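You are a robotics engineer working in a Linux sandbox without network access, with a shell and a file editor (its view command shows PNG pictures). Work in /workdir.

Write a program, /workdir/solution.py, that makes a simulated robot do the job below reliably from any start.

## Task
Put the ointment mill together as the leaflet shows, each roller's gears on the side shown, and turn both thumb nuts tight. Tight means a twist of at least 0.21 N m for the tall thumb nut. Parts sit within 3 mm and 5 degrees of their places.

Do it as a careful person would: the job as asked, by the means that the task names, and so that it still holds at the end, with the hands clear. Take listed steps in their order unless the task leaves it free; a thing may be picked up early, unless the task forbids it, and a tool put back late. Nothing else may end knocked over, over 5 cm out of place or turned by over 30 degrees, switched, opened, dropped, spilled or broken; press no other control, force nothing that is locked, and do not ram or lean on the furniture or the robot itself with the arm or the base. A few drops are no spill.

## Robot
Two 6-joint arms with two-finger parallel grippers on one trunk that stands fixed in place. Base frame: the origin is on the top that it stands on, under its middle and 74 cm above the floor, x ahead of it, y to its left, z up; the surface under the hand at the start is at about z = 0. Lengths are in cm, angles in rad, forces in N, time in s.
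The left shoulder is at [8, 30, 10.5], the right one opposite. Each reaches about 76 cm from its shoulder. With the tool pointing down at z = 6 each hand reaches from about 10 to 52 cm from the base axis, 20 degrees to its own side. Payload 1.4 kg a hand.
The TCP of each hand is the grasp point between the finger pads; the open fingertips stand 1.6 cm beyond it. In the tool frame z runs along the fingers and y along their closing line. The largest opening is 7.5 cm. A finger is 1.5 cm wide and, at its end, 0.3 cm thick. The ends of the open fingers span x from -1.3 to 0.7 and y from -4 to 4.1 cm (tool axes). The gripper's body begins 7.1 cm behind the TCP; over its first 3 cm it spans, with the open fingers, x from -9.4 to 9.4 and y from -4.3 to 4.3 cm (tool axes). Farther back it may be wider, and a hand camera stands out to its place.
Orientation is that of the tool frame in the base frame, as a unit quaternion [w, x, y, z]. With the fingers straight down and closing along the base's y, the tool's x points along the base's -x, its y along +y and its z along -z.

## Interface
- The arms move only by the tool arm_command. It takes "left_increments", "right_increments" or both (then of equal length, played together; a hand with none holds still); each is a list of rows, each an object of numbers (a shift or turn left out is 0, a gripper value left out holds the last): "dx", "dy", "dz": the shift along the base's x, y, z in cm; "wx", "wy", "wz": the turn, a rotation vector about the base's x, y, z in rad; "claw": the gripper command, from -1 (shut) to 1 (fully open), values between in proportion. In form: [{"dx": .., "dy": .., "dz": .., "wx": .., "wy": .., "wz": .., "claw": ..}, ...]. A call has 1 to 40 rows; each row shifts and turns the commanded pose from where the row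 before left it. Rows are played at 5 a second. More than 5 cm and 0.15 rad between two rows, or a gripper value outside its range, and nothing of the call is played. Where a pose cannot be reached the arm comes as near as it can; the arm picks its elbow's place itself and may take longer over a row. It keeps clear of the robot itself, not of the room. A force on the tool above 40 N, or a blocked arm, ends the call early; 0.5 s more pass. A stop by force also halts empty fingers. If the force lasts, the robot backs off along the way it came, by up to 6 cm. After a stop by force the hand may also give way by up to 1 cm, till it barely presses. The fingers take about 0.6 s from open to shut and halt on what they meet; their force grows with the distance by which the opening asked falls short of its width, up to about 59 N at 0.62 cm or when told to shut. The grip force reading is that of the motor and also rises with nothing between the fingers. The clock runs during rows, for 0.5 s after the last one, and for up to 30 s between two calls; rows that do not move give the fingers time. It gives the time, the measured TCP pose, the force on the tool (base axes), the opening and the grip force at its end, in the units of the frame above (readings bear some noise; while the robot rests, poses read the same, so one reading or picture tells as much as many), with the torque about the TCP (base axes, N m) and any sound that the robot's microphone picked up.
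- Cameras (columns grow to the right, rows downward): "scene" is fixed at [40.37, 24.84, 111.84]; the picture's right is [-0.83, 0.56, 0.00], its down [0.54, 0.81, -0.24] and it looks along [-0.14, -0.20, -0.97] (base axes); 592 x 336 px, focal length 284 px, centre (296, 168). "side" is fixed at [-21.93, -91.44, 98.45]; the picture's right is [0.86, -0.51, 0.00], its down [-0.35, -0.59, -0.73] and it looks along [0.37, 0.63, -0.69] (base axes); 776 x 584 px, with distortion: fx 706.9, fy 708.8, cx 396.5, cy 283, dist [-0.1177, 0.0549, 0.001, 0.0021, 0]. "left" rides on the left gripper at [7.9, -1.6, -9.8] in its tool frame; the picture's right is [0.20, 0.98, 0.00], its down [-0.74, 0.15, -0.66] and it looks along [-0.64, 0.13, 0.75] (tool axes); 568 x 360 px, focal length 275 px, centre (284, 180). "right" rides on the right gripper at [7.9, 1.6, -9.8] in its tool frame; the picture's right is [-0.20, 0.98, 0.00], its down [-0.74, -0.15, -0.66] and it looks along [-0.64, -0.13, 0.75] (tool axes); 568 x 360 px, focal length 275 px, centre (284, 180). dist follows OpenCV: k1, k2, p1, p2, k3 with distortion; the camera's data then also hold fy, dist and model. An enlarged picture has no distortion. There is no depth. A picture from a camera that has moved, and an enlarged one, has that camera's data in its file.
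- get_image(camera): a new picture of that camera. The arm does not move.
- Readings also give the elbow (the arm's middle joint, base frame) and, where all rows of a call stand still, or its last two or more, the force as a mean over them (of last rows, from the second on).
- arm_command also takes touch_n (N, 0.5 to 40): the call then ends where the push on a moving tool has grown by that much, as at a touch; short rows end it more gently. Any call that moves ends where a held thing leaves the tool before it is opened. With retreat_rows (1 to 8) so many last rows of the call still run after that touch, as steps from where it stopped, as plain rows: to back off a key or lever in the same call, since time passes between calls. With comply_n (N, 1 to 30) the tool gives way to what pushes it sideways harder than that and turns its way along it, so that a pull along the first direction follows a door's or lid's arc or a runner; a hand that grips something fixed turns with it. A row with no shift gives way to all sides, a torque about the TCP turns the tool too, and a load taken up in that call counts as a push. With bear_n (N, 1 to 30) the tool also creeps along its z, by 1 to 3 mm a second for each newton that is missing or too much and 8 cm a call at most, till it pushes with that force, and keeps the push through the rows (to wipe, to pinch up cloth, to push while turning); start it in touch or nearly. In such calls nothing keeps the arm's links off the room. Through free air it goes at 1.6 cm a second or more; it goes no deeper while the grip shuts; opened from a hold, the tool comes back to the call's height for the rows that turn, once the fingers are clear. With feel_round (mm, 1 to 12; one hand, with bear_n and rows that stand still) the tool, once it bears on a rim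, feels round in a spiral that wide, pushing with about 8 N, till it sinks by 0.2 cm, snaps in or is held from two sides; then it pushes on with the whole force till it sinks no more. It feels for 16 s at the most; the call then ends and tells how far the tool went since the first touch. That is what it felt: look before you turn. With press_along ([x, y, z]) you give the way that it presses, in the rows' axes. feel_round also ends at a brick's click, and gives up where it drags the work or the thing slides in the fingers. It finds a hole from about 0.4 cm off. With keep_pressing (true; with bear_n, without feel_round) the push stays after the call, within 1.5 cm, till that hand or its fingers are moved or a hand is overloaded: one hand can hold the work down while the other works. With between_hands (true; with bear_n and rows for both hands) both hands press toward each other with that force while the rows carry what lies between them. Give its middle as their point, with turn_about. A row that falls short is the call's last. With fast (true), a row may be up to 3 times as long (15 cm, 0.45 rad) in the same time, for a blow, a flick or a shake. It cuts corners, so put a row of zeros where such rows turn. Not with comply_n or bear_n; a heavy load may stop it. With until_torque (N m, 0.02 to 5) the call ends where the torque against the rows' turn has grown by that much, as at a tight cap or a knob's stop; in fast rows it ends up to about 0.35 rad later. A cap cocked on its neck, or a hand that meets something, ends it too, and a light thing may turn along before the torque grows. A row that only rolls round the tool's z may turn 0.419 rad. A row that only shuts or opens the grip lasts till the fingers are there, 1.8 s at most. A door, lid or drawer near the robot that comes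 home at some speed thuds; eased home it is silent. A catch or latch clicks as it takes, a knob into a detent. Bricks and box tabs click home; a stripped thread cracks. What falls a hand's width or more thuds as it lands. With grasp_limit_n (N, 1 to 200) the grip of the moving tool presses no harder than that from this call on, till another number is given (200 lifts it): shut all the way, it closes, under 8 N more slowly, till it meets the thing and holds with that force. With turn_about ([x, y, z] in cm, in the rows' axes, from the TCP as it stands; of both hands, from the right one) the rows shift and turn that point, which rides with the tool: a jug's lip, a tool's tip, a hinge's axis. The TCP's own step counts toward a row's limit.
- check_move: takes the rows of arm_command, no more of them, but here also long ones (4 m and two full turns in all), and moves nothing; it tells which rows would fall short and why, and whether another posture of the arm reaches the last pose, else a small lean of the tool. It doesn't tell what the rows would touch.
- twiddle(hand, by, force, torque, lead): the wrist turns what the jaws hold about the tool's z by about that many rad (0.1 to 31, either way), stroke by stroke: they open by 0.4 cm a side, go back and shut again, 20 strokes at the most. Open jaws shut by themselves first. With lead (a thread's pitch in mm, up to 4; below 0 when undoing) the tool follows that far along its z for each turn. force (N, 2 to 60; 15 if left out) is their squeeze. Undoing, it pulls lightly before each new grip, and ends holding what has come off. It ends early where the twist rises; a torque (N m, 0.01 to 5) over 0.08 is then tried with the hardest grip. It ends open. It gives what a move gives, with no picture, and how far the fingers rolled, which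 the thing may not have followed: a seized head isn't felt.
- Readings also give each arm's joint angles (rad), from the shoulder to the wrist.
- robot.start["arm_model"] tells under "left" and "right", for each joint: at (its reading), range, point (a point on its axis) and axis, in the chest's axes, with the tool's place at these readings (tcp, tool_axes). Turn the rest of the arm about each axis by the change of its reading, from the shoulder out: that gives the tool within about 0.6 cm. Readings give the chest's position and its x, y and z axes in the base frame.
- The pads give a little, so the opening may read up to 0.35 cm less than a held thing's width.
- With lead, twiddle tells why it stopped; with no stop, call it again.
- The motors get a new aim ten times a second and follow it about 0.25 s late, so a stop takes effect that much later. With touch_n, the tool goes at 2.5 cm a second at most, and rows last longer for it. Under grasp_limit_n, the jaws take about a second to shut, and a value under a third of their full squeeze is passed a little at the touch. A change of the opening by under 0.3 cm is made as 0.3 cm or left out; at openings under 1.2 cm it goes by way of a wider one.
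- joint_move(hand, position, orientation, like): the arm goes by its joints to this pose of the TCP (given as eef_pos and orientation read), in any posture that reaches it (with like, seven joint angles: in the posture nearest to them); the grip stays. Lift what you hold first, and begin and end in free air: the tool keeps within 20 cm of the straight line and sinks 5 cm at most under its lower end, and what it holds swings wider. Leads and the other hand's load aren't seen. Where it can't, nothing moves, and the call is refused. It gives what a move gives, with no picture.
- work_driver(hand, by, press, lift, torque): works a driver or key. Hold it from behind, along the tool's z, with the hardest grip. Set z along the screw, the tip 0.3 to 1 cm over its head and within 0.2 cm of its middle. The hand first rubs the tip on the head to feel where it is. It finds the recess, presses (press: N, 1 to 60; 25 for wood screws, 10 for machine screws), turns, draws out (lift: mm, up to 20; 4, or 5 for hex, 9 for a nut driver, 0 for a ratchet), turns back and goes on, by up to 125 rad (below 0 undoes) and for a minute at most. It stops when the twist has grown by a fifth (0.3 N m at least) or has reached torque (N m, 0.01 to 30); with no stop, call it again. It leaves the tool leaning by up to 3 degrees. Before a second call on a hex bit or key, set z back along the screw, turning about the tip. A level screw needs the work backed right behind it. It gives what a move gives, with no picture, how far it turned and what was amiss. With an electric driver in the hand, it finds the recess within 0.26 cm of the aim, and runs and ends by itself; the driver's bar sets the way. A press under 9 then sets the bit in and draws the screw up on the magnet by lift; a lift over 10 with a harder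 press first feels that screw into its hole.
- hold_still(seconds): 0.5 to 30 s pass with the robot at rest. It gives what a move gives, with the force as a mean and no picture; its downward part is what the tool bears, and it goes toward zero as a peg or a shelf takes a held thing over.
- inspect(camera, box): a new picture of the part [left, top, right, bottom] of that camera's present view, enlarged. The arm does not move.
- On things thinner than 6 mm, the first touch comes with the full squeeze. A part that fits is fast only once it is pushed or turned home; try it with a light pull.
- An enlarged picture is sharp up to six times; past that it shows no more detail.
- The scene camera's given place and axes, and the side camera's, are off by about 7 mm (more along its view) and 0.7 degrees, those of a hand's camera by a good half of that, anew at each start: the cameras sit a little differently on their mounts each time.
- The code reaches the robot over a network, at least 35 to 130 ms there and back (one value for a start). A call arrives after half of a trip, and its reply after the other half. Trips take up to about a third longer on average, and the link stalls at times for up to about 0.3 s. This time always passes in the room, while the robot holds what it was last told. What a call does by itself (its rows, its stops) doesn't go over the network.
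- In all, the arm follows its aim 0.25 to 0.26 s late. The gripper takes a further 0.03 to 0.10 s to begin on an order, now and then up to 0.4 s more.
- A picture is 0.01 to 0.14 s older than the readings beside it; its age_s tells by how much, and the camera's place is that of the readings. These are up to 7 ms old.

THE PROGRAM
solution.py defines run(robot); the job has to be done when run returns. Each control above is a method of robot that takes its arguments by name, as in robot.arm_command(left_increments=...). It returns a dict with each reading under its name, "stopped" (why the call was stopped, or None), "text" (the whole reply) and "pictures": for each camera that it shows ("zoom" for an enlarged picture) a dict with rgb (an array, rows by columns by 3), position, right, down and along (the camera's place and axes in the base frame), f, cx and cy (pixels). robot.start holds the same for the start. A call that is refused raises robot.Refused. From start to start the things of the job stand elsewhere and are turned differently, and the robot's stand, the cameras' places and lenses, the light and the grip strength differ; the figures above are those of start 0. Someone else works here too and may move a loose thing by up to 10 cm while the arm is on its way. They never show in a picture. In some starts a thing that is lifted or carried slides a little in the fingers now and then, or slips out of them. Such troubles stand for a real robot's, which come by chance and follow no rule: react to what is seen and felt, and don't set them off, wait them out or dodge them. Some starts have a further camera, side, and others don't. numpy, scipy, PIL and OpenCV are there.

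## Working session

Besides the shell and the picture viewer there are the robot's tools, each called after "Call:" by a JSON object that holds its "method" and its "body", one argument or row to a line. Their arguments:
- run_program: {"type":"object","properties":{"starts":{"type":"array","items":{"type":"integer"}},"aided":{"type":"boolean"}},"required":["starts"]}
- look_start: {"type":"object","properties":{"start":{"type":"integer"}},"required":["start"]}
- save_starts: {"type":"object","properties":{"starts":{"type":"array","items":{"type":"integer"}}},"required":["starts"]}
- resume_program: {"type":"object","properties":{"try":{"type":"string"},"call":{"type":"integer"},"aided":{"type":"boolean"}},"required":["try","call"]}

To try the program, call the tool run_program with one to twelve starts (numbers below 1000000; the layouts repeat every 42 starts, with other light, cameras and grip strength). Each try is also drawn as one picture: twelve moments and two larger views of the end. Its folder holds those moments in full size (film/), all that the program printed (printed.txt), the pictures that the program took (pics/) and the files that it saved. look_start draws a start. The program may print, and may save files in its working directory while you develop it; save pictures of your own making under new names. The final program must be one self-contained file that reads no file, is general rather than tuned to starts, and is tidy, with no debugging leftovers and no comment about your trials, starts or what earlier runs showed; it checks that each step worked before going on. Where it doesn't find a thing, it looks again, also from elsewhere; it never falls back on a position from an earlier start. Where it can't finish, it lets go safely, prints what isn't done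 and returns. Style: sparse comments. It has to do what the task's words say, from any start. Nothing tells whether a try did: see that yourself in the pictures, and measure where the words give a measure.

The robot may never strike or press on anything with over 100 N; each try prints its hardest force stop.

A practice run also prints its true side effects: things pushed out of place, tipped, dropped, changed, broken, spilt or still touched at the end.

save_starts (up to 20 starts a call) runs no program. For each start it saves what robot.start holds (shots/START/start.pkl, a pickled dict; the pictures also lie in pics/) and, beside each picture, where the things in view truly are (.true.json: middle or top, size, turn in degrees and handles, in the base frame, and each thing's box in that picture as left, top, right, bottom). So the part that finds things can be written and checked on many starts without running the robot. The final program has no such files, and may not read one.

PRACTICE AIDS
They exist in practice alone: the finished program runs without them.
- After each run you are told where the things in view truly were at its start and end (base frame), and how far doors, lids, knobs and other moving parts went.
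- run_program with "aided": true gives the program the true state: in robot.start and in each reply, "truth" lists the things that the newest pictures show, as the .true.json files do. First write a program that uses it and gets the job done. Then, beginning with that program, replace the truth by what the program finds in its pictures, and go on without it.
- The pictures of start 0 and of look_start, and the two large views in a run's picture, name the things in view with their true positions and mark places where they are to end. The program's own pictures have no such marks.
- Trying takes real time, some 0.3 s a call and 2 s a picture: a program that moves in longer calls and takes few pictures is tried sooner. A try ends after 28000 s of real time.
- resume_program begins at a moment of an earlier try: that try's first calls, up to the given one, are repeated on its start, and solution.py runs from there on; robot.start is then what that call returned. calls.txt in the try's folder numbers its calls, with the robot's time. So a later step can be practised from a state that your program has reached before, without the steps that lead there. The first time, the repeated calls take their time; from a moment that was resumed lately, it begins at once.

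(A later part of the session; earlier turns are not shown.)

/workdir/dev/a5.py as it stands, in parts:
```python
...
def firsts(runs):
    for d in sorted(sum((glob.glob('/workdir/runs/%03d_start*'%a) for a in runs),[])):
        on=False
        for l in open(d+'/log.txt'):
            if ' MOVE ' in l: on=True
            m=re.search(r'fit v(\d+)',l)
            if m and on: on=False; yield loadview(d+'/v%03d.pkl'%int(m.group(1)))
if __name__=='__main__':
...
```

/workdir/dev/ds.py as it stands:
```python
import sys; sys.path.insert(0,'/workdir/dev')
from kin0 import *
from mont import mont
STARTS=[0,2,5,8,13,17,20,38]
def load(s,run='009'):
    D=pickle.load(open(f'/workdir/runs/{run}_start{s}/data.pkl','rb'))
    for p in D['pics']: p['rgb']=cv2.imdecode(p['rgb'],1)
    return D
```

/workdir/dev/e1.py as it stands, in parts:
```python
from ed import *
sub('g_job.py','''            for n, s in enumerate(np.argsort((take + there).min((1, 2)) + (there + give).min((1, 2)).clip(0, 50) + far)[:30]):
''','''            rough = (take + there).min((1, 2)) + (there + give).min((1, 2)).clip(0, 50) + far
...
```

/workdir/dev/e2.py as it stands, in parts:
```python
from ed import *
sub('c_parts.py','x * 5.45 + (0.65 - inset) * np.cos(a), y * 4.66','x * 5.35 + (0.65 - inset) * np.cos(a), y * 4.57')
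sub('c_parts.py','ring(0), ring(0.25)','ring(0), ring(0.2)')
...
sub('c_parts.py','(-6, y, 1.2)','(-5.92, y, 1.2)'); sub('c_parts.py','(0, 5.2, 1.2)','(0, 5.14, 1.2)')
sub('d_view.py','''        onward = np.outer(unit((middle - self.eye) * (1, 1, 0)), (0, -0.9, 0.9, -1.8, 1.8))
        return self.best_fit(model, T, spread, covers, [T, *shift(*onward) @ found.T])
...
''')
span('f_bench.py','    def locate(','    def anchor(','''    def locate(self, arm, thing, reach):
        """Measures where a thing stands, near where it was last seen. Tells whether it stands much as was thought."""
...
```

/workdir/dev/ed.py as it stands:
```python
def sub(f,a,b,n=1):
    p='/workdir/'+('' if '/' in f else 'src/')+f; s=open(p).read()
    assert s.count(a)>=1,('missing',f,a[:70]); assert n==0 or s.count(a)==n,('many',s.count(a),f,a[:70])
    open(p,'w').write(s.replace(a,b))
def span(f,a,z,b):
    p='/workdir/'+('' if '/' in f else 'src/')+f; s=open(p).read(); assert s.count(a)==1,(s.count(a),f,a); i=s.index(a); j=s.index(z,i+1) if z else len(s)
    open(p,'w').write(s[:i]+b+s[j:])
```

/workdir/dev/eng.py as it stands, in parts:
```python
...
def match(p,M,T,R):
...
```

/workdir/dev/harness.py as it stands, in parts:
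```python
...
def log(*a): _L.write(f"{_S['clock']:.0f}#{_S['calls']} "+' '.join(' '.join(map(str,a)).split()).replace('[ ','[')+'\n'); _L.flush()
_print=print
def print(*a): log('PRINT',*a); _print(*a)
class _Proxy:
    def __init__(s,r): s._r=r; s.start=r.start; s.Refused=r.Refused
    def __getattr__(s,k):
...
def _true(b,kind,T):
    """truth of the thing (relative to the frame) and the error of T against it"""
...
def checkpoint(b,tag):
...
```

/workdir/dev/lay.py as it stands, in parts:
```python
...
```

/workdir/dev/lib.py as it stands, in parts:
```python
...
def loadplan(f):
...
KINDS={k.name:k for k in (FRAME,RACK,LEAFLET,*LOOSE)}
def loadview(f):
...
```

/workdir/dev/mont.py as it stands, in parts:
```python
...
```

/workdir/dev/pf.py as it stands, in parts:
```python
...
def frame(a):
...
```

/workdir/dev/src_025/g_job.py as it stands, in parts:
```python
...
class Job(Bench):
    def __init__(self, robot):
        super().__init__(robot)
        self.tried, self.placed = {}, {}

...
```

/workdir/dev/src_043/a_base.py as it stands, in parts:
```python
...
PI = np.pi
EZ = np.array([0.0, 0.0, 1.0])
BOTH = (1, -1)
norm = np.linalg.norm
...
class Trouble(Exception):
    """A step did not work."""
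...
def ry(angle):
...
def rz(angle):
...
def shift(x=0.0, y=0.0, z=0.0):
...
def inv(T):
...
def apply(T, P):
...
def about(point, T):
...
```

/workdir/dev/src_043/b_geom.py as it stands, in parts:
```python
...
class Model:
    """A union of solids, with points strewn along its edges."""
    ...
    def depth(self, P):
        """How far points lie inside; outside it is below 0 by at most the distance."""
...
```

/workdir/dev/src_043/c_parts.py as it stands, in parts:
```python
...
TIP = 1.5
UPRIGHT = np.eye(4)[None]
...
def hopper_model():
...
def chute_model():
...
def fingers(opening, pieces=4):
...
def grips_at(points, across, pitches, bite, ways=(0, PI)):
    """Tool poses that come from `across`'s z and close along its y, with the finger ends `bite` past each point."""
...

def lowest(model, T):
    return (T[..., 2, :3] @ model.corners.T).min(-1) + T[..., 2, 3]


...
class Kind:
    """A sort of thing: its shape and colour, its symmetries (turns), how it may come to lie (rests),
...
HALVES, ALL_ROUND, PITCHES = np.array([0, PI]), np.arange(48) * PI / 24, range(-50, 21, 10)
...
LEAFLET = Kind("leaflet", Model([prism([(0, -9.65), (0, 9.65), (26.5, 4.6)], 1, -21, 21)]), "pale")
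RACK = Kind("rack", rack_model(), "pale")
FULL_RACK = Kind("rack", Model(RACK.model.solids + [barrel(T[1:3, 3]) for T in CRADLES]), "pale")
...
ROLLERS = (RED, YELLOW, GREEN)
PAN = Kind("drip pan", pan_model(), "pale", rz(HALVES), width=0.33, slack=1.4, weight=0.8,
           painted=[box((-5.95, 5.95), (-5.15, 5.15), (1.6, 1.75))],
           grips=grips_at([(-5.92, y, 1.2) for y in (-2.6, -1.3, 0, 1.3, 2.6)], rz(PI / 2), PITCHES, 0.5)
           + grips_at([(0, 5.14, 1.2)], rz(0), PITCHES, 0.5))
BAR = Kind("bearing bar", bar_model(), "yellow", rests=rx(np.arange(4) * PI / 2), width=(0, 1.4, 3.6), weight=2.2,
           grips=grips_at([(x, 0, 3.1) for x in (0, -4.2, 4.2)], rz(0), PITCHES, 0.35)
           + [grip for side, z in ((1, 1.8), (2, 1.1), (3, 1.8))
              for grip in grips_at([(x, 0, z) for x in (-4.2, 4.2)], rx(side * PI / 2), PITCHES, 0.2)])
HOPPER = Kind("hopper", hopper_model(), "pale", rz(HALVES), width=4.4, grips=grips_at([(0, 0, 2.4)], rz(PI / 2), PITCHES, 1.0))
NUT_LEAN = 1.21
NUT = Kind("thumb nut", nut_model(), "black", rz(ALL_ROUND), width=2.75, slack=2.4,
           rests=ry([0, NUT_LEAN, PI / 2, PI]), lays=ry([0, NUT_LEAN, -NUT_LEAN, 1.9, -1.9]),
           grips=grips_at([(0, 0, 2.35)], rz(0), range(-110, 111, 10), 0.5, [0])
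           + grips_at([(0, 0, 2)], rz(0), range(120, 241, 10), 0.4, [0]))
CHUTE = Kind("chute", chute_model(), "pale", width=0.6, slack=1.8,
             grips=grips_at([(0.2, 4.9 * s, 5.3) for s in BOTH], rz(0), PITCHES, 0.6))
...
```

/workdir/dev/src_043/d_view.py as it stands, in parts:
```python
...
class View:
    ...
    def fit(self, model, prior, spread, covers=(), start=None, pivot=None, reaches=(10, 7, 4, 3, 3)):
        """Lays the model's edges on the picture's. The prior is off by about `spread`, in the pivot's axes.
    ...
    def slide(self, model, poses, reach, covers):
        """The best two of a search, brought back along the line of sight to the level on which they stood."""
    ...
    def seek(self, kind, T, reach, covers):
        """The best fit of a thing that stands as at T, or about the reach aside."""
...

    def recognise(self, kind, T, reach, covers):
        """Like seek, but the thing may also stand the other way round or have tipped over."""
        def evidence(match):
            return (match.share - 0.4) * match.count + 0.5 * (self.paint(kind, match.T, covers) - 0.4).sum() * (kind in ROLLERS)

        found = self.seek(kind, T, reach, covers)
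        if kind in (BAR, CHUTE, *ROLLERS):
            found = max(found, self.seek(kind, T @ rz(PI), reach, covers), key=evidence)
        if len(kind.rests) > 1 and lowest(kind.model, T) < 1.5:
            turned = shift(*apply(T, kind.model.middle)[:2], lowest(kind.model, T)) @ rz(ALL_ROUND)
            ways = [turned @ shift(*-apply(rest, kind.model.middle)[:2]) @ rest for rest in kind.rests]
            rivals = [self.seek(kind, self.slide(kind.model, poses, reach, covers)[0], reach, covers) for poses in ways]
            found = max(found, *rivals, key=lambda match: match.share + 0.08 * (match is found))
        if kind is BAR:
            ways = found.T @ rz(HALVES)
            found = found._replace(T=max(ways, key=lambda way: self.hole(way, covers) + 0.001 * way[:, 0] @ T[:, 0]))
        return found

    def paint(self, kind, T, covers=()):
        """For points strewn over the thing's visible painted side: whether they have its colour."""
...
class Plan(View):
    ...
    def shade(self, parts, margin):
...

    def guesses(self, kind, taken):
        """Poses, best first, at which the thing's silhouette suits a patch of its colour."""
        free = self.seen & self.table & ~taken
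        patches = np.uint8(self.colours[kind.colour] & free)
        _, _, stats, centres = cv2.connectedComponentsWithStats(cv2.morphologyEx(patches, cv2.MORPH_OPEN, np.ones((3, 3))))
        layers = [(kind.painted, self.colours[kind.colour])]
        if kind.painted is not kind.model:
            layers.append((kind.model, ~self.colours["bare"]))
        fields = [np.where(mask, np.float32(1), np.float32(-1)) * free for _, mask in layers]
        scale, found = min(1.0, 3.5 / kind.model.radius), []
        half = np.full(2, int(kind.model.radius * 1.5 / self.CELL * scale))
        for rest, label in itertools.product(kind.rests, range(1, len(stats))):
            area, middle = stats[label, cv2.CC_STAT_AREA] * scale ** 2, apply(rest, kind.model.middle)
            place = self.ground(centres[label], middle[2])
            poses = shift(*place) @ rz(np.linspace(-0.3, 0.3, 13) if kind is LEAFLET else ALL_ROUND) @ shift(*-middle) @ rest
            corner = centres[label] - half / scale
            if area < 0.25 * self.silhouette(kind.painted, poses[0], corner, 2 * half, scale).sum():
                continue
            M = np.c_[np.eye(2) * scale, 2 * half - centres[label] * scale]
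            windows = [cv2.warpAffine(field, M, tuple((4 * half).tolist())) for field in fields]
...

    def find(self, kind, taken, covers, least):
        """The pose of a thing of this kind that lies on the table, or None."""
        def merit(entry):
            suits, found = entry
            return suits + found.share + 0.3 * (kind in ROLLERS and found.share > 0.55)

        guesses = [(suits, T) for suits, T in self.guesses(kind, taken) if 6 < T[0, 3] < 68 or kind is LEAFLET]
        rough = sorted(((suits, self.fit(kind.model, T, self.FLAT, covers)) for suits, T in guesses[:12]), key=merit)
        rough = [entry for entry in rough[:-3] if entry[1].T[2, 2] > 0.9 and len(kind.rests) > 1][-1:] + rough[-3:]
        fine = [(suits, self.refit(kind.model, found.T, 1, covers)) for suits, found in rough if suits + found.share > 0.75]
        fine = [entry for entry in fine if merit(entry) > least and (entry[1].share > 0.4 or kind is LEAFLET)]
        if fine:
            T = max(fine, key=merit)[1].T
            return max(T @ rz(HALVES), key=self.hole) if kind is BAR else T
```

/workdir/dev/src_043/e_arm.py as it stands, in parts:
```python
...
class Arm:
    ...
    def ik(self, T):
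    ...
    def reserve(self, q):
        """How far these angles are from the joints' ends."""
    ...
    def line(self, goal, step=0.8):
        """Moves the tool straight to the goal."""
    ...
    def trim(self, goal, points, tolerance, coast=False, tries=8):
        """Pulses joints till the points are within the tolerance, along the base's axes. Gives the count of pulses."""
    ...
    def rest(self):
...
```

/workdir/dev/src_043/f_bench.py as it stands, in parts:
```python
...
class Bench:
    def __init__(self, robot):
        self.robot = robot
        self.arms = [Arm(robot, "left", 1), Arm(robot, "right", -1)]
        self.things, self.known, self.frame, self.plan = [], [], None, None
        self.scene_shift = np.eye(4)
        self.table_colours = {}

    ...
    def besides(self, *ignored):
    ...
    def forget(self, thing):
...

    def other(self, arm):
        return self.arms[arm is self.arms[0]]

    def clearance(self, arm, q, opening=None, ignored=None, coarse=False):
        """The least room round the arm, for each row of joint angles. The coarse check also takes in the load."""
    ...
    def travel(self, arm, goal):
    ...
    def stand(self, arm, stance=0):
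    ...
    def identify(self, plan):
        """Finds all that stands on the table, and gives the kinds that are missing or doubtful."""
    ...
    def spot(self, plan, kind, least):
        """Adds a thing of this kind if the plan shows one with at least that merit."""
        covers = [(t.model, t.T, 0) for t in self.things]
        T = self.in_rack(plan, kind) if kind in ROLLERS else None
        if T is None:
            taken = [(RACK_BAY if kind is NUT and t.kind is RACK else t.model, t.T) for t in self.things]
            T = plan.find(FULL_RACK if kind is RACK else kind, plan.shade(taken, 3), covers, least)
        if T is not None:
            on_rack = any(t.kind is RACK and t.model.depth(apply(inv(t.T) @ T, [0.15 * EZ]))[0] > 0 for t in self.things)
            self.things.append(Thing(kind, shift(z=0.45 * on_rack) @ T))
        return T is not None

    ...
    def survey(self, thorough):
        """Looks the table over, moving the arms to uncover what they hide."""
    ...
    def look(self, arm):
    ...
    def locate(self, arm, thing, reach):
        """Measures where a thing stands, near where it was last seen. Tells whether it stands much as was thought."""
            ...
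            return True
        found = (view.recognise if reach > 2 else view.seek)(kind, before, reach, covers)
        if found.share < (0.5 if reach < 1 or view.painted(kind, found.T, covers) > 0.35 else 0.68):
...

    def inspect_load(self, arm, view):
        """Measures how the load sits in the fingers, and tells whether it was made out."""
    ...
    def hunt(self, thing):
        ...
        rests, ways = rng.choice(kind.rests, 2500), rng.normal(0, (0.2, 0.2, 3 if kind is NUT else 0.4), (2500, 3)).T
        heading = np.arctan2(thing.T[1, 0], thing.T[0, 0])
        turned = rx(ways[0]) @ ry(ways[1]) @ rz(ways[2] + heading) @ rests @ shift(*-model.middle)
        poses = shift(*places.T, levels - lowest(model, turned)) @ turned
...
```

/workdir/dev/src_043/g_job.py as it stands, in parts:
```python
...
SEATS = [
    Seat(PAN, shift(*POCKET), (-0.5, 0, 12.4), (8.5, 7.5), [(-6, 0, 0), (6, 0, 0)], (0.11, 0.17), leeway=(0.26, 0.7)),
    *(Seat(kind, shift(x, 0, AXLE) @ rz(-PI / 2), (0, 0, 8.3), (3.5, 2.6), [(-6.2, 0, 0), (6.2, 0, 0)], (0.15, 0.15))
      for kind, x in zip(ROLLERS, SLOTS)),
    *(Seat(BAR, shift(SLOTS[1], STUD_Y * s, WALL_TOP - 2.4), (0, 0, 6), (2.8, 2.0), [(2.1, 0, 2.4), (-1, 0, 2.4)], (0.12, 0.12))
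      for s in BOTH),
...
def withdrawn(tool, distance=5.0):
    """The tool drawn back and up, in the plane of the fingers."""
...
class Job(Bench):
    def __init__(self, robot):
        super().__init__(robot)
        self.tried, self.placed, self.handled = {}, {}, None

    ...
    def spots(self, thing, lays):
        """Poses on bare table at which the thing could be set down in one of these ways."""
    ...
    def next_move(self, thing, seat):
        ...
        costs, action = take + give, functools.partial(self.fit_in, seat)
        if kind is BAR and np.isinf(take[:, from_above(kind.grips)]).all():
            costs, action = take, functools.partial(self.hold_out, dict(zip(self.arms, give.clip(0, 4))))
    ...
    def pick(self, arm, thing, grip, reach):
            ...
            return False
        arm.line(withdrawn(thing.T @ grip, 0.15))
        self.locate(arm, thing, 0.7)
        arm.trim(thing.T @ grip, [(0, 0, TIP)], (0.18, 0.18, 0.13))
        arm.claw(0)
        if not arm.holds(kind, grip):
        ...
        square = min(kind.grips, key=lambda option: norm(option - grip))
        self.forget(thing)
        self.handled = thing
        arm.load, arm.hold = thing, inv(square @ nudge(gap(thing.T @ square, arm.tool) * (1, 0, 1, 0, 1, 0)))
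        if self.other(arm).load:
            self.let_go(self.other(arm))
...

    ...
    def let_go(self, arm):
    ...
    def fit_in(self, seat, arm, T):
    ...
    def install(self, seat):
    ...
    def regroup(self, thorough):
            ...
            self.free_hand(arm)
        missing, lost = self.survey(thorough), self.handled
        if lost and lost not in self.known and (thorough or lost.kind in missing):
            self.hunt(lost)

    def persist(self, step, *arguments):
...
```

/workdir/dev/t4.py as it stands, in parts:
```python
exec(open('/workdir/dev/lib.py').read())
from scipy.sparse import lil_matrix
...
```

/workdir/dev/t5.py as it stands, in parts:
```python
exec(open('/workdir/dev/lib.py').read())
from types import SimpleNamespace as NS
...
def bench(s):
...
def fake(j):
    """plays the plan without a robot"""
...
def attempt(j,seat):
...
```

```bash
cd /workdir/dev; cat > /tmp/ed3.py <<'E'
import sys; sys.path.insert(0,'/workdir/dev')
from ed import span,sub
sub('c_parts.py','''def lowest(model, T):''','''def clear_of(model, grips):
    """Those of the grips on a thin wall at which the open fingers keep off the rest of the thing."""
    P = Model(fingers(2.4)).skin
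    return [grip for grip in grips if model.depth(apply(grip, P)).max() < -0.35]


def lowest(model, T):''')
span('c_parts.py','HOPPER = Kind(','NUT_LEAN =','''HOPPER = Kind("hopper", hopper_model(), "pale", rz(HALVES), ry([0, PI / 2, PI]), UPRIGHT, width=(4.4, 4.4, 0.4),
              grips=grips_at([(0, 0, 2.4)], rz(PI / 2), PITCHES, 1.0)
              + grips_at([(0, 3.5 * s, 1) for s in BOTH], ry(PI) @ rz(PI / 2), PITCHES, 0.5)
              + clear_of(hopper_model(), grips_at([(0, 6.5 * s, 2.2) for s in BOTH], ry(PI / 2) @ rz(PI / 2), PITCHES, 0.5)))
''')
span('c_parts.py','CHUTE = Kind(','LOOSE =','''CHUTE = Kind("chute", chute_model(), "pale", rests=ry([0, 1.41, -PI / 2, -2.3]), lays=UPRIGHT, width=0.6, slack=1.8,
             grips=grips_at([(0.2, 4.9 * s, 5.3) for s in BOTH], rz(0), PITCHES, 0.6)
             + clear_of(chute_model(), grips_at([(-0.7, 4.9 * s, 4.6) for s in BOTH], ry(-1.41), PITCHES, 0.6)
                        + grips_at([(1.4, 4.9 * s, 2) for s in BOTH], ry(1.92), PITCHES, 0.6)))
''')
sub('g_job.py','if kind is BAR and np.isinf','if kind in (BAR, HOPPER, CHUTE) and np.isinf')
sub('f_bench.py','''        heading = np.arctan2(thing.T[1, 0], thing.T[0, 0])
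''','''        length = np.argmax(model.hi - model.lo)
        heading = np.arctan2(thing.T[1, length], thing.T[0, length]) - length * PI / 2
''')
E
python /tmp/ed3.py; cat > t35.py <<'E'
exec(open('/workdir/dev/t5.py').read().split("if __name__")[0])
for k,n in((HOPPER,48),(CHUTE,32)):
    print(k.name,len(k.grips))
    for g in k.grips[n:]:
        if g[1,3]>0: print('  ',apply(g,(0,0,1)).round(1),'from',(-g[:3,2]).round(2),'cam',g[:3,0].round(1))
E
python t35.py
```

```text
hopper 62
   [0.  6.5 2.2] from [ 0.98 -0.17  0.  ] cam [-0.2 -1.   0. ]
   [0.  6.5 2.2] from [ 1. -0.  0.] cam [-0. -1.  0.]
   [0.  6.5 2.2] from [0.98 0.17 0.  ] cam [ 0.2 -1.   0. ]
   [0.  6.5 2.2] from [0.94 0.34 0.  ] cam [ 0.3 -0.9  0. ]
   [0.  6.5 2.2] from [ 0.64  0.77 -0.  ] cam [-0.8  0.6 -0. ]
   [0.  6.5 2.2] from [ 0.77  0.64 -0.  ] cam [-0.6  0.8 -0. ]
   [0.  6.5 2.2] from [ 0.87  0.5  -0.  ] cam [-0.5  0.9 -0. ]
chute 88
   [-0.6  4.9  4.7] from [-0.76 -0.   -0.65] cam [ 0.7  0.  -0.8]
   [-0.6  4.9  4.7] from [-0.86 -0.   -0.51] cam [ 0.5  0.  -0.9]
   [-0.6  4.9  4.6] from [-0.93 -0.   -0.35] cam [ 0.4  0.  -0.9]
   [-0.6  4.9  4.6] from [-0.98 -0.   -0.19] cam [ 0.2  0.  -1. ]
   [-0.6  4.9  4.6] from [-1.   -0.   -0.01] cam [ 0.  0. -1.]
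   [-0.6  4.9  4.6] from [-0.99 -0.    0.16] cam [-0.2  0.  -1. ]
   [-0.6  4.9  4.6] from [-0.94 -0.    0.33] cam [-0.3  0.  -0.9]
   [-0.6  4.9  4.6] from [-0.87 -0.    0.49] cam [-0.5  0.  -0.9]
   [-0.6  4.9  4.5] from [-0.51 -0.    0.86] cam [ 0.9 -0.   0.5]
   [-0.6  4.9  4.5] from [-0.65 -0.    0.76] cam [ 0.8 -0.   0.7]
   [-0.6  4.9  4.5] from [-0.77 -0.    0.63] cam [ 0.6 -0.   0.8]
   [-0.6  4.9  4.6] from [-0.87 -0.    0.49] cam [ 0.5 -0.   0.9]
   [-0.6  4.9  4.6] from [-0.94 -0.    0.33] cam [ 0.3 -0.   0.9]
   [-0.6  4.9  4.6] from [-0.99 -0.    0.16] cam [ 0.2 -0.   1. ]
   [1.3 4.9 2. ] from [ 0.87 -0.    0.5 ] cam [-0.5  0.   0.9]
   [1.3 4.9 2. ] from [ 0.94 -0.    0.34] cam [-0.3  0.   0.9]
   [1.3 4.9 2. ] from [ 0.98 -0.    0.17] cam [-0.2  0.   1. ]
   [1.3 4.9 2. ] from [ 1. -0. -0.] cam [0. 0. 1.]
   [1.3 4.9 2. ] from [ 0.98 -0.   -0.17] cam [0.2 0.  1. ]
   [1.3 4.9 2. ] from [ 0.94 -0.   -0.34] cam [0.3 0.  0.9]
   [1.4 4.9 2.1] from [ 0.34 -0.   -0.94] cam [-0.9 -0.  -0.3]
   [1.4 4.9 2.1] from [ 0.5  -0.   -0.87] cam [-0.9 -0.  -0.5]
   [1.3 4.9 2.1] from [ 0.64 -0.   -0.77] cam [-0.8 -0.  -0.6]
   [1.3 4.9 2.1] from [ 0.77 -0.   -0.64] cam [-0.6 -0.  -0.8]
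   [1.3 4.9 2.1] from [ 0.87 -0.   -0.5 ] cam [-0.5 -0.  -0.9]
   [1.3 4.9 2. ] from [ 0.94 -0.   -0.34] cam [-0.3 -0.  -0.9]
   [1.3 4.9 2. ] from [ 0.98  0.   -0.17] cam [-0.2 -0.  -1. ]
   [1.3 4.9 2. ] from [ 1.  0. -0.] cam [-0. -0. -1.]
```

```bash
cd /workdir/dev; python -c "
from ed import sub
sub('c_parts.py','ry(-1.41), PITCHES','ry(-1.85), PITCHES')"; cat > t36.py <<'E'
# planner feasibility with an overturned hopper or chute
exec(open('/workdir/dev/t5.py').read().split("if __name__")[0])
R=np.random.default_rng(int(sys.argv[1])); k=int(sys.argv[2]); N=int(sys.argv[3])
for n in range(N):
    s=int(R.integers(42)); j=fake(bench(s)); seat=SEATS[k]
    if not any(t.kind is seat.kind for t in j.things): continue
    for se in SEATS[:k]:
        th=next((t for t in j.things if t.kind is se.kind and not t.fitted),None)
        if th: th.T=j.frame.T@se.T; th.fitted=True
    th=next(t for t in j.things if t.kind is seat.kind and not t.fitted)
    r=1+n%3 if k==9 else 1+(n%4==3); rest=th.kind.rests[r]
    th.T=th.T@rz(R.normal(0,.2)+PI*R.integers(2)*(k==6))@shift(*-apply(rest,th.model.middle)[:2])@rest; T0=th.T; t0=time.time()
    try: res=attempt(j,seat)
    except Exception as e: res=j.trace+'FAIL'+repr(e)[:40]
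    print('F' if 'FAIL' in res else 'o',s,th.kind.name,r,T0[:2,3].round(),res,round(time.time()-t0),flush=True)
E
(OMP_NUM_THREADS=1 timeout 500 python t36.py 1 6 32 > /tmp/o1.txt 2>&1 &); OMP_NUM_THREADS=1 timeout 500 python t36.py 2 9 33 > /tmp/o2.txt 2>&1; sleep 20; paste /tmp/o1.txt /tmp/o2.txt | column -t -s$'\t'
```

```text
bash: column: command not found
```

```bash
paste /tmp/o1.txt /tmp/o2.txt | expand -t 50
```

```text
o 19 hopper 1 [ 22. -40.] rHl40 2                 o 35 chute 1 [ 48. -12.] l50 1
o 1 hopper 1 [ 19. -12.] rHl10 2                  o 17 chute 2 [ 41. -63.] rHl10 3
o 10 hopper 1 [ 13. -10.] rHl20 2                 o 14 chute 3 [46. -1.] rHl10 2
o 11 hopper 2 [ 12. -52.] rHl50 2                 o 41 chute 1 [ 49. -23.] r50 1
o 27 hopper 1 [ 33. -21.] rHl40 1                 o 23 chute 2 [ 48. -36.] rHl20 2
o 36 hopper 1 [ 35. -40.] rHl30 1                 o 12 chute 3 [ 40. -16.] rHl10 2
o 34 hopper 1 [ 29. -23.] rHl10 1                 o 31 chute 1 [ 63. -14.] //r50l30 2
o 5 hopper 2 [ 23. -36.] rHl40 1                  o 39 chute 2 [ 57. -18.] rHl30 1
o 41 hopper 1 [ 42. -37.] rHl30 1                 o 39 chute 3 [ 57. -17.] rHl50r10 3
o 37 hopper 1 [ 26. -25.] rHl10 1                 o 15 chute 1 [ 53. -31.] rHl10l10 2
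o 0 hopper 1 [ 24. -31.] rHl30 1                  o 13 chute 2 [39. 24.] lHr0 2
o 20 hopper 2 [ 18. -11.] rHl40 2                 o 29 chute 3 [ 44. -31.] rHl10 2
o 31 hopper 1 [ 35. -23.] rHl10 2                 o 41 chute 1 [ 49. -23.] r50 1
o 12 hopper 1 [ 39. -35.] rHl30 2                 o 9 chute 2 [ 43. -29.] rHl10 1
o 30 hopper 1 [ 16. -21.] rHl10 2                 o 29 chute 3 [ 45. -31.] rHl10 1
o 12 hopper 2 [ 38. -34.] rHl40 1                 o 40 chute 1 [39. -8.] //r50 1
o 19 hopper 1 [ 22. -40.] rHl30 1                 o 21 chute 2 [ 36. -12.] rHl30 1
o 32 hopper 1 [ 18. -36.] rHl30 1                 o 24 chute 3 [46. -1.] lHr40l30 3
o 30 hopper 1 [ 20. -21.] rHl30 1                 o 24 chute 1 [50. -4.] /r50l30 2
o 15 hopper 2 [ 10. -49.] rHl50 1                 o 19 chute 2 [ 52. -48.] rHl30 2
o 32 hopper 1 [ 18. -35.] rHl20 1                 o 20 chute 3 [ 58. -21.] rHl40r10 3
o 33 hopper 1 [ 27. -26.] rHl40 1                 o 3 chute 1 [45. -7.] rHl30 1
o 24 hopper 1 [ 47. -30.] rHl40 1                 o 4 chute 2 [ 43. -17.] rHl30 1
o 41 hopper 2 [ 43. -38.] rHl50 1                 o 32 chute 3 [46. -1.] /rHl10 1
o 22 hopper 1 [ 28. -37.] rHl20 1                 o 10 chute 1 [52.  9.] /lHr10l30 2
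o 31 hopper 1 [ 35. -23.] rHl30 1                 o 21 chute 2 [ 35. -12.] rHl30 1
o 23 hopper 1 [ 33. -56.] rHl30 1                 o 11 chute 3 [ 45. -37.] rHl30 1
o 20 hopper 2 [ 18. -11.] rHl50 2                 o 18 chute 1 [ 38. -18.] rHl30 1
o 28 hopper 1 [ 27. -34.] rHl30 1                 o 32 chute 2 [45. -1.] /rHl10 1
o 13 hopper 1 [20. -9.] rHl10 1                   o 32 chute 3 [46. -0.] /rHl10 1
o 38 hopper 1 [ 47. -23.] rHl10 2                 o 41 chute 1 [ 48. -23.] rHl20 3
o 10 hopper 2 [ 14. -12.] rHl20 2                 o 33 chute 2 [ 43. -16.] /r50l30 2
                                                  o 4 chute 3 [ 42. -17.] rHl30 1
```

```bash
cd /workdir/dev; sed -n '20,40p' lib.py; cat > t37.py <<'E'
# identify on saved first plans: hopper / chute / pan against the truth
exec(open('/workdir/dev/t5.py').read().split("if __name__")[0])
files=sorted(glob.glob('/workdir/runs/0[34]*/plan001.pkl'))[int(sys.argv[1])::2]
for f in files:
    s=int(f.split('start')[1].split('/')[0].split('_')[0])%42
    j=bench(s); true={t.kind:t.T for t in j.things}; p=loadplan(f); t0=time.process_time(); miss=j.identify(p); out=''
    for t in j.things:
        if t.kind in (HOPPER,CHUTE,PAN) and t.kind in true:
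            d=norm(apply(t.T-true[t.kind],t.model.middle))
            if d>2 or t.T[2,2]<.9: out+=f' BAD {t.kind.name} {d:.1f} zz {t.T[2,2]:.1f}'
    print(f.split('/')[3],round(time.process_time()-t0),[k.name for k in miss],out,flush=True)
E
(OMP_NUM_THREADS=1 timeout 560 python t37.py 0 > /tmp/o1.txt 2>&1 &); OMP_NUM_THREADS=1 timeout 560 python t37.py 1 > /tmp/o2.txt 2>&1; sleep 10; cat /tmp/o1.txt /tmp/o2.txt | wc -l;  grep -hv "\[\] $" /tmp/o1.txt /tmp/o2.txt; head -3 /tmp/o1.txt
```

```text
        x['covers']=[(KINDS[n].model if n in KINDS else hand_model(d['side'],round(max(d['opening'],0)*5)/5)[1],v.camera@X,g) for n,X,g in x['covers']]
        x['T']=v.camera@x['T']; x['prior']=v.camera@x['prior']
    c=d['fits'][0]['covers']
    if c: v.fingers=v.silhouette(*c[0][:2])
    return v
68
034_start300 8 ['drip pan']  BAD hopper 25.7 zz -0.0
034_start308 7 []  BAD chute 2.0 zz 1.0
034_start310 8 []  BAD drip pan 3.0 zz 1.0 BAD chute 3.0 zz 1.0 BAD hopper 2.8 zz 1.0
038_start321 10 ['bearing bar'] 
038_start327 10 ['bearing bar'] 
038_start331 8 []  BAD drip pan 2.4 zz 1.0 BAD chute 2.4 zz 1.0 BAD hopper 2.3 zz 1.0
038_start333 8 []  BAD drip pan 2.3 zz 1.0 BAD hopper 2.3 zz 1.0
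039_start336 9 ['leaflet'] 
039_start340 8 []  BAD chute 2.3 zz 1.0 BAD hopper 2.2 zz 1.0
041_start351 7 ['hopper']  BAD drip pan 2.2 zz 1.0 BAD chute 2.6 zz 1.0
041_start353 7 ['bearing bar']  BAD drip pan 2.4 zz 1.0 BAD chute 2.5 zz 1.0 BAD hopper 2.5 zz 1.0
042_start355 7 []  BAD drip pan 2.1 zz 1.0 BAD chute 2.3 zz 1.0
042_start363 7 []  BAD drip pan 2.0 zz 1.0 BAD chute 2.5 zz 1.0 BAD hopper 2.5 zz 1.0
034_start303 9 ['bearing bar']  BAD drip pan 2.8 zz 1.0 BAD chute 3.0 zz 1.0 BAD hopper 2.9 zz 1.0
034_start307 10 []  BAD drip pan 2.5 zz 1.0 BAD chute 2.3 zz 1.0 BAD hopper 2.3 zz 1.0
034_start309 9 ['hopper'] 
038_start326 8 []  BAD chute 2.1 zz 1.0
038_start330 9 ['rack'] 
038_start332 7 ['thumb nut'] 
039_start332 7 ['thumb nut'] 
039_start335 9 []  BAD drip pan 2.7 zz 1.0 BAD chute 2.0 zz 1.0
041_start350 9 ['drip pan']  BAD chute 2.8 zz 1.0 BAD hopper 2.3 zz 1.0
041_start352 9 ['drip pan', 'bearing bar']  BAD chute 2.4 zz 1.0 BAD hopper 2.1 zz 1.0
042_start347 8 []  BAD drip pan 2.3 zz 1.0
042_start362 7 []  BAD drip pan 2.2 zz 1.0 BAD chute 2.3 zz 1.0 BAD hopper 2.2 zz 1.0
033_start148 8 [] 
033_start176 8 [] 
033_start201 8 [] 
```

```bash
cd /workdir; for r in 034_start300 038_start321 039_start336 041_start351 034_start309 038_start330 041_start350 041_start352; do grep -m2 identify runs/$r/log.txt | cut -c1-70 | tr '\n' '|'; echo; done; python dev/mont.py 1 0.8 0 runs/034_start300/v001.jpg
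```

```text
16#14 identify v1 7s missing ['drip pan', 'hopper'] frame[-0.1 0.1]0 l|40#23 identify v2 7s missing [] frame[-0.1 0.1]0 leaflet[-0.6 0.1]0 ra|
18#12 identify v1 7s missing ['bearing bar'] frame[-0. -1.]-0 leaflet[|38#21 identify v2 7s missing ['bearing bar'] frame[-0. -1.]-0 leaflet[|
18#14 identify v1 8s missing ['leaflet'] frame[-0.4 0.9]1 rack[-0.9 0.|639#363 identify v88 3s missing [] frame[1.2 0.5]1 rack[0.7 0.5]1 drip|
15#13 identify v1 5s missing ['hopper'] frame[1.4 -2. ]-0 leaflet@[68.|36#21 identify v2 6s missing [] frame[1.4 -2. ]-0 leaflet@[68. -13.6]-|
16#14 identify v1 7s missing ['hopper'] frame[-0.4 -0.9]-1 leaflet@[66|38#26 identify v2 7s missing [] frame[-0.4 -0.9]-1 leaflet@[66.5 -12.4|
18#12 identify v1 8s missing ['rack'] frame[-0.9 -0. ]0 leaflet[-0.9 0|43#19 identify v2 7s missing [] frame[-0.9 -0. ]0 leaflet[-0.9 0.3]-0 |
18#12 identify v1 6s missing ['drip pan'] frame[-2.5 -0.6]0 leaflet[-2|37#20 identify v2 7s missing [] frame[-2.5 -0.6]0 leaflet[-2.1 -0.3]0 |
16#12 identify v1 7s missing ['drip pan', 'bearing bar'] frame[-2.4 0.|40#22 identify v2 7s missing ['bearing bar'] frame[-2.4 0.3]1 leaflet@|
```

View /workdir/dev/m.png

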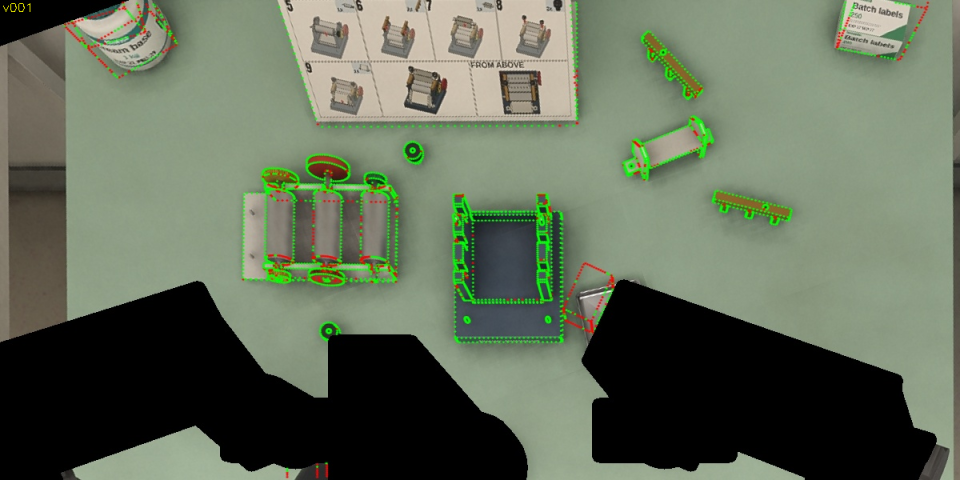

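```bash
cd /workdir/dev; cat > /tmp/ed4.py <<'E'
import sys; sys.path.insert(0,'/workdir/dev')
from ed import span,sub
sub('d_view.py','def guesses(self, kind, taken):','def guesses(self, kind, rests, taken):')
sub('d_view.py','itertools.product(kind.rests, range(1, len(stats)))','itertools.product(rests, range(1, len(stats)))')
sub('d_view.py','''def find(self, kind, taken, covers, least):
        """The pose of a thing of this kind that lies on the table, or None."""''','''def find(self, kind, rests, taken, covers, least):
        """The pose of a thing of this kind that rests on the table in one of these ways, or None."""''')
sub('d_view.py','self.guesses(kind, taken)','self.guesses(kind, rests, taken)')
sub('d_view.py','> 0.9 and len(kind.rests) > 1]','> 0.9 and len(rests) > 1]')
sub('f_bench.py','''            T = plan.find(FULL_RACK if kind is RACK else kind, plan.shade(taken, 3), covers, least)''',
'''            may_lie = kind in (BAR, NUT) or (self.handled and self.handled.kind is kind)
            rests = kind.rests if may_lie else kind.rests[:1]
            T = plan.find(FULL_RACK if kind is RACK else kind, rests, plan.shade(taken, 3), covers, least)''')
sub('f_bench.py','self.things, self.known, self.frame, self.plan = [], [], None, None','self.things, self.known, self.frame, self.handled, self.plan = [], [], None, None, None')
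sub('g_job.py','self.tried, self.placed, self.handled = {}, {}, None','self.tried, self.placed = {}, {}')
E
python /tmp/ed4.py; cat > t38.py <<'E'
# margins of recognise between the upright hopper / chute and their overturned rivals, on saved first views
exec(open('/workdir/dev/lib.py').read())
import re
kind=KINDS[sys.argv[1]]; out=[]
for f in sorted(glob.glob('/workdir/runs/0[34]*/log.txt')):
    txt=open(f).read()
    for m in re.finditer(r'MOVE %s .*? from \[[^\]]* (\S+) ?\].*?fit v(\d+) %s'%(kind.name,kind.name),txt,re.S):
        if float(m[1])>1: continue
        try: v=loadview(f.replace('log.txt','v%03d.pkl'%int(m[2])))
        except FileNotFoundError: continue
        x=v.d['fits'][0]; T,covers=x['prior'],x['covers']; t0=time.process_time()
        found=v.seek(kind,T,3,covers)
        turned = shift(*apply(T, kind.model.middle)[:2], lowest(kind.model, T)) @ rz(ALL_ROUND)
        ways = [turned @ shift(*-apply(rest, kind.model.middle)[:2]) @ rest for rest in kind.rests]
        rivals = [v.seek(kind, v.slide(kind.model, poses, 3, covers)[0], 3, covers) for poses in ways]
        print(f"{max(r.share for r in rivals[1:])-max(found.share+.08,rivals[0].share):+.2f} {rivals[0].share-found.share:+.2f}",f.split('/')[3],m[2],' '.join(f'{r.share:.2f}/{r.count}' for r in [found]+rivals),round(time.process_time()-t0),flush=True)
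E
(OMP_NUM_THREADS=1 timeout 560 python t38.py hopper > /tmp/o1.txt 2>&1 &); OMP_NUM_THREADS=1 timeout 560 python t38.py chute > /tmp/o2.txt 2>&1; sleep 5; for f in /tmp/o1.txt /tmp/o2.txt; do wc -l $f; sort -gr $f | head -10; echo; sort -gr -k2 $f | head -3; done
```

```text
63 /tmp/o1.txt
-0.08 -0.00 042_start360 94 0.87/184 0.87/184 0.80/57 0.87/173 4
-0.08 -0.00 042_start359 80 0.93/204 0.93/204 0.72/57 0.93/183 4
-0.08 -0.00 039_start340 93 0.91/177 0.91/177 0.84/58 0.91/160 4
-0.08 -0.00 039_start335 102 0.90/195 0.90/195 0.73/74 0.90/179 4
-0.08 -0.00 038_start332 90 0.88/172 0.88/172 0.83/96 0.88/172 4
-0.08 +0.10 034_start310 97 0.74/250 0.83/237 0.69/49 0.76/219 4
-0.08 +0.00 042_start356 93 0.88/184 0.88/184 0.82/51 0.88/175 4
-0.09 -0.00 042_start364 87 0.91/208 0.91/208 0.78/61 0.90/189 4
-0.09 -0.00 039_start343 91 0.87/198 0.87/197 0.76/59 0.86/181 3
-0.09 -0.00 039_start339 102 0.86/187 0.86/187 0.51/42 0.85/177 4

-0.08 +0.10 034_start310 97 0.74/250 0.83/237 0.69/49 0.76/219 4
-0.14 +0.01 038_start324 91 0.90/206 0.91/206 0.77/69 0.84/189 4
-0.12 +0.01 034_start303 104 0.87/227 0.88/233 0.67/47 0.82/214 4
85 /tmp/o2.txt
-0.08 -0.02 038_start327 179 0.32/108 0.29/115 0.20/163 0.20/117 0.31/129 4
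-0.23 +0.01 034_start308 183 0.80/150 0.81/150 0.65/95 0.60/27 0.47/168 6
-0.26 -0.01 042_start361 162 0.86/138 0.85/138 0.50/175 0.68/117 0.55/139 4
-0.28 -0.00 042_start358 173 0.75/203 0.75/203 0.50/228 0.55/155 0.30/208 5
-0.28 +0.00 034_start311 151 0.84/211 0.84/211 0.53/228 0.64/167 0.39/181 4
-0.31 -0.00 041_start350 170 0.87/161 0.87/161 0.64/91 0.55/15 0.50/171 5
-0.33 +0.00 042_start363 162 0.85/192 0.85/192 0.53/213 0.60/149 0.47/222 6
-0.33 +0.00 042_start355 173 0.86/234 0.86/234 0.45/159 0.61/76 0.53/98 4
-0.33 +0.00 039_start334 160 0.84/193 0.84/193 0.55/206 0.59/145 0.49/137 6
-0.33 +0.00 034_start310 170 0.81/203 0.81/203 0.46/223 0.56/161 0.44/143 5

-0.41 +0.02 041_start350 176 0.78/256 0.80/256 0.42/262 0.40/147 0.45/171 7
-0.54 +0.01 042_start357 171 0.85/301 0.85/301 0.38/227 0.35/206 0.36/164 6
-0.52 +0.01 038_start324 183 0.79/293 0.80/294 0.36/197 0.28/243 0.27/188 6
```

```bash
cd /workdir/dev; cat > /tmp/ed5.py <<'E'
import sys; sys.path.insert(0,'/workdir/dev')
from ed import span,sub
sub('f_bench.py','''            may_lie = kind in (BAR, NUT) or (self.handled and self.handled.kind is kind)
            rests = kind.rests if may_lie else kind.rests[:1]
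            T = plan.find(FULL_RACK if kind is RACK else kind, rests, plan''','''            T = plan.find(FULL_RACK if kind is RACK else kind, self.rests(kind), plan''')
sub('f_bench.py','self.things, self.known, self.frame, self.handled, self.plan = [], [], None, None, None','''self.things, self.known, self.frame, self.plan = [], [], None, None
        self.unsteady = {BAR, NUT}''')
sub('g_job.py','self.tried, self.placed = {}, {}','self.tried, self.placed, self.handled = {}, {}, None')
sub('f_bench.py','''    def other(self, arm):''','''    def rests(self, kind):
        """The ways in which such a thing may be lying by now."""
        return kind.rests if kind in self.unsteady else kind.rests[:1]

    def other(self, arm):''')
sub('f_bench.py','''        found = (view.recognise if reach > 2 else view.seek)(kind, before, reach, covers)''',
'''        found = (functools.partial(view.recognise, self.rests(kind)) if reach > 2 else view.seek)(kind, before, reach, covers)''')
span('d_view.py','''    def recognise(self, kind, T''','''        if kind is BAR:
            ways''','''    def recognise(self, rests, kind, T, reach, covers):
        """Like seek, but the thing may also stand the other way round or rest in another of these ways."""
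        def evidence(match):
            return (match.share - 0.4) * match.count + 0.5 * (self.paint(kind, match.T, covers) - 0.4).sum() * (kind in ROLLERS)

        def merit(match):
            return match.share + 0.08 * (match is found) - 10 / (match.count + 1) * (kind in (HOPPER, CHUTE))

        model, found = kind.model, self.seek(kind, T, reach, covers)
        if kind in (BAR, CHUTE, *ROLLERS):
            found = max(found, self.seek(kind, T @ rz(PI), reach, covers), key=evidence)
        if len(rests) > 1 and lowest(model, T) < 1.5:
            turned = shift(*apply(T, model.middle)[:2], lowest(model, T)) @ rz(ALL_ROUND)
            ways = [turned @ shift(*-apply(rest, model.middle)[:2]) @ rest for rest in rests]
            rivals = [self.seek(kind, self.slide(model, poses, reach, covers)[0], reach, covers) for poses in ways]
            found = max(found, *rivals, key=merit)
            if kind is HOPPER:  # only its ears tell its top from its foot
                flipped = self.fit(model, found.T @ about(model.middle, ry(PI)), [0.3] * 3 + [0.012] * 3, covers, reaches=(4, 3, 3))
                found = max(found, flipped, key=lambda match: match.share + match.T[:3, 2] @ (0.02 * EZ + 0.005 * T[:3, 2]))
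''')
sub('g_job.py','''        missing, lost = self.survey(thorough), self.handled
''','''        lost = self.handled
        if lost:
            self.unsteady.add(lost.kind)
        missing = self.survey(thorough)
''')
sub('g_job.py','''        arm.trim(thing.T @ grip, [(0, 0, TIP)], (0.18, 0.18, 0.13))
''','''        arm.trim(thing.T @ grip, [(0, 0, TIP)], (0.18, 0.18, 0.13))
''')
sub('g_job.py','''        self.forget(thing)
        self.handled = thing
''','''        self.forget(thing)
''')
sub('g_job.py','''        arm.line(withdrawn(thing.T @ grip, 0.15))
''','''        self.handled = thing
        arm.line(withdrawn(thing.T @ grip, 0.15))
''')
E
python /tmp/ed5.py; cat > x10.py <<'E'
def main(robot,b):
    R=np.random.default_rng(int(abs(robot.start['left_eef_pos'][0])*1000))
    if b is None:
        b=Job(robot); b.done=0; b.persist(b.prepare)
        for seat in SEATS[4:6]: b.persist(b.install,seat)
    def topple(seat,arm,T):
        th=arm.load; g=inv(arm.hold)
        for n in range(60):
            a=R.uniform(1.0,1.9 if th.kind is CHUTE else 1.5)*R.choice(BOTH); h=R.uniform(1,9)
            lay=shift(z=h-lowest(th.model,ry(a)))@ry(a); S=b.spots(th,[lay])
            S=S[np.min([norm(S[:,:2,3]-t.T[:2,3],axis=1)-t.model.radius for t in b.besides(th) if t.kind is not LEAFLET],axis=0)>9]; S=S[(S[:,0,3]>20)&(S[:,0,3]<48)&(abs(S[:,1,3])<48)]
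            q=arm.ik(S@g); ok=(arm.reserve(q)>.1)&(arm.reserve(arm.ik(withdrawn(S@g)))>.03)&((S@g)[:,2,2]<-.1); S,q=S[ok][:40],q[ok][:40]
            if len(q):
                c=b.clearance(arm,q,7.5)
                if c.max()>.5: break
        else: log('NOTOPPLE'); return Job.fit_in(b,seat,arm,T)
        b.travel(arm,q[c.argmax()]); b.inspect_load(arm,b.look(arm)); log('TOPPLE',th.kind.name,round(a,2),round(h,1))
        b.let_go(arm); b.look(arm); log('LIES',_true(b,th.kind,th.T)); th.fitted=True
    plan=[(SEATS[6],i) for i in range(4)]+[(SEATS[9],i) for i in range(4)]
    for seat,i in plan[b.done:]:
        b.tried.clear(); b.placed.clear(); b.arms[0].rest(); checkpoint(b,b.done); flag=[i>0]
        def step():
            if flag[0]: flag[0]=False; raise Trouble('toppled')
            b.install(seat)
        if i<3: b.fit_in=topple
        try: b.persist(step)
        except Trouble: log('GAVEUP'); b.placed[seat]=b.handled
        vars(b).pop('fit_in',None); b.placed[seat].fitted=i==3; b.done+=1
    for arm in b.arms: b.stand(arm)
    log('DONE')
E
cd ..; ./mk.sh x10
```

```text
(no output)
```

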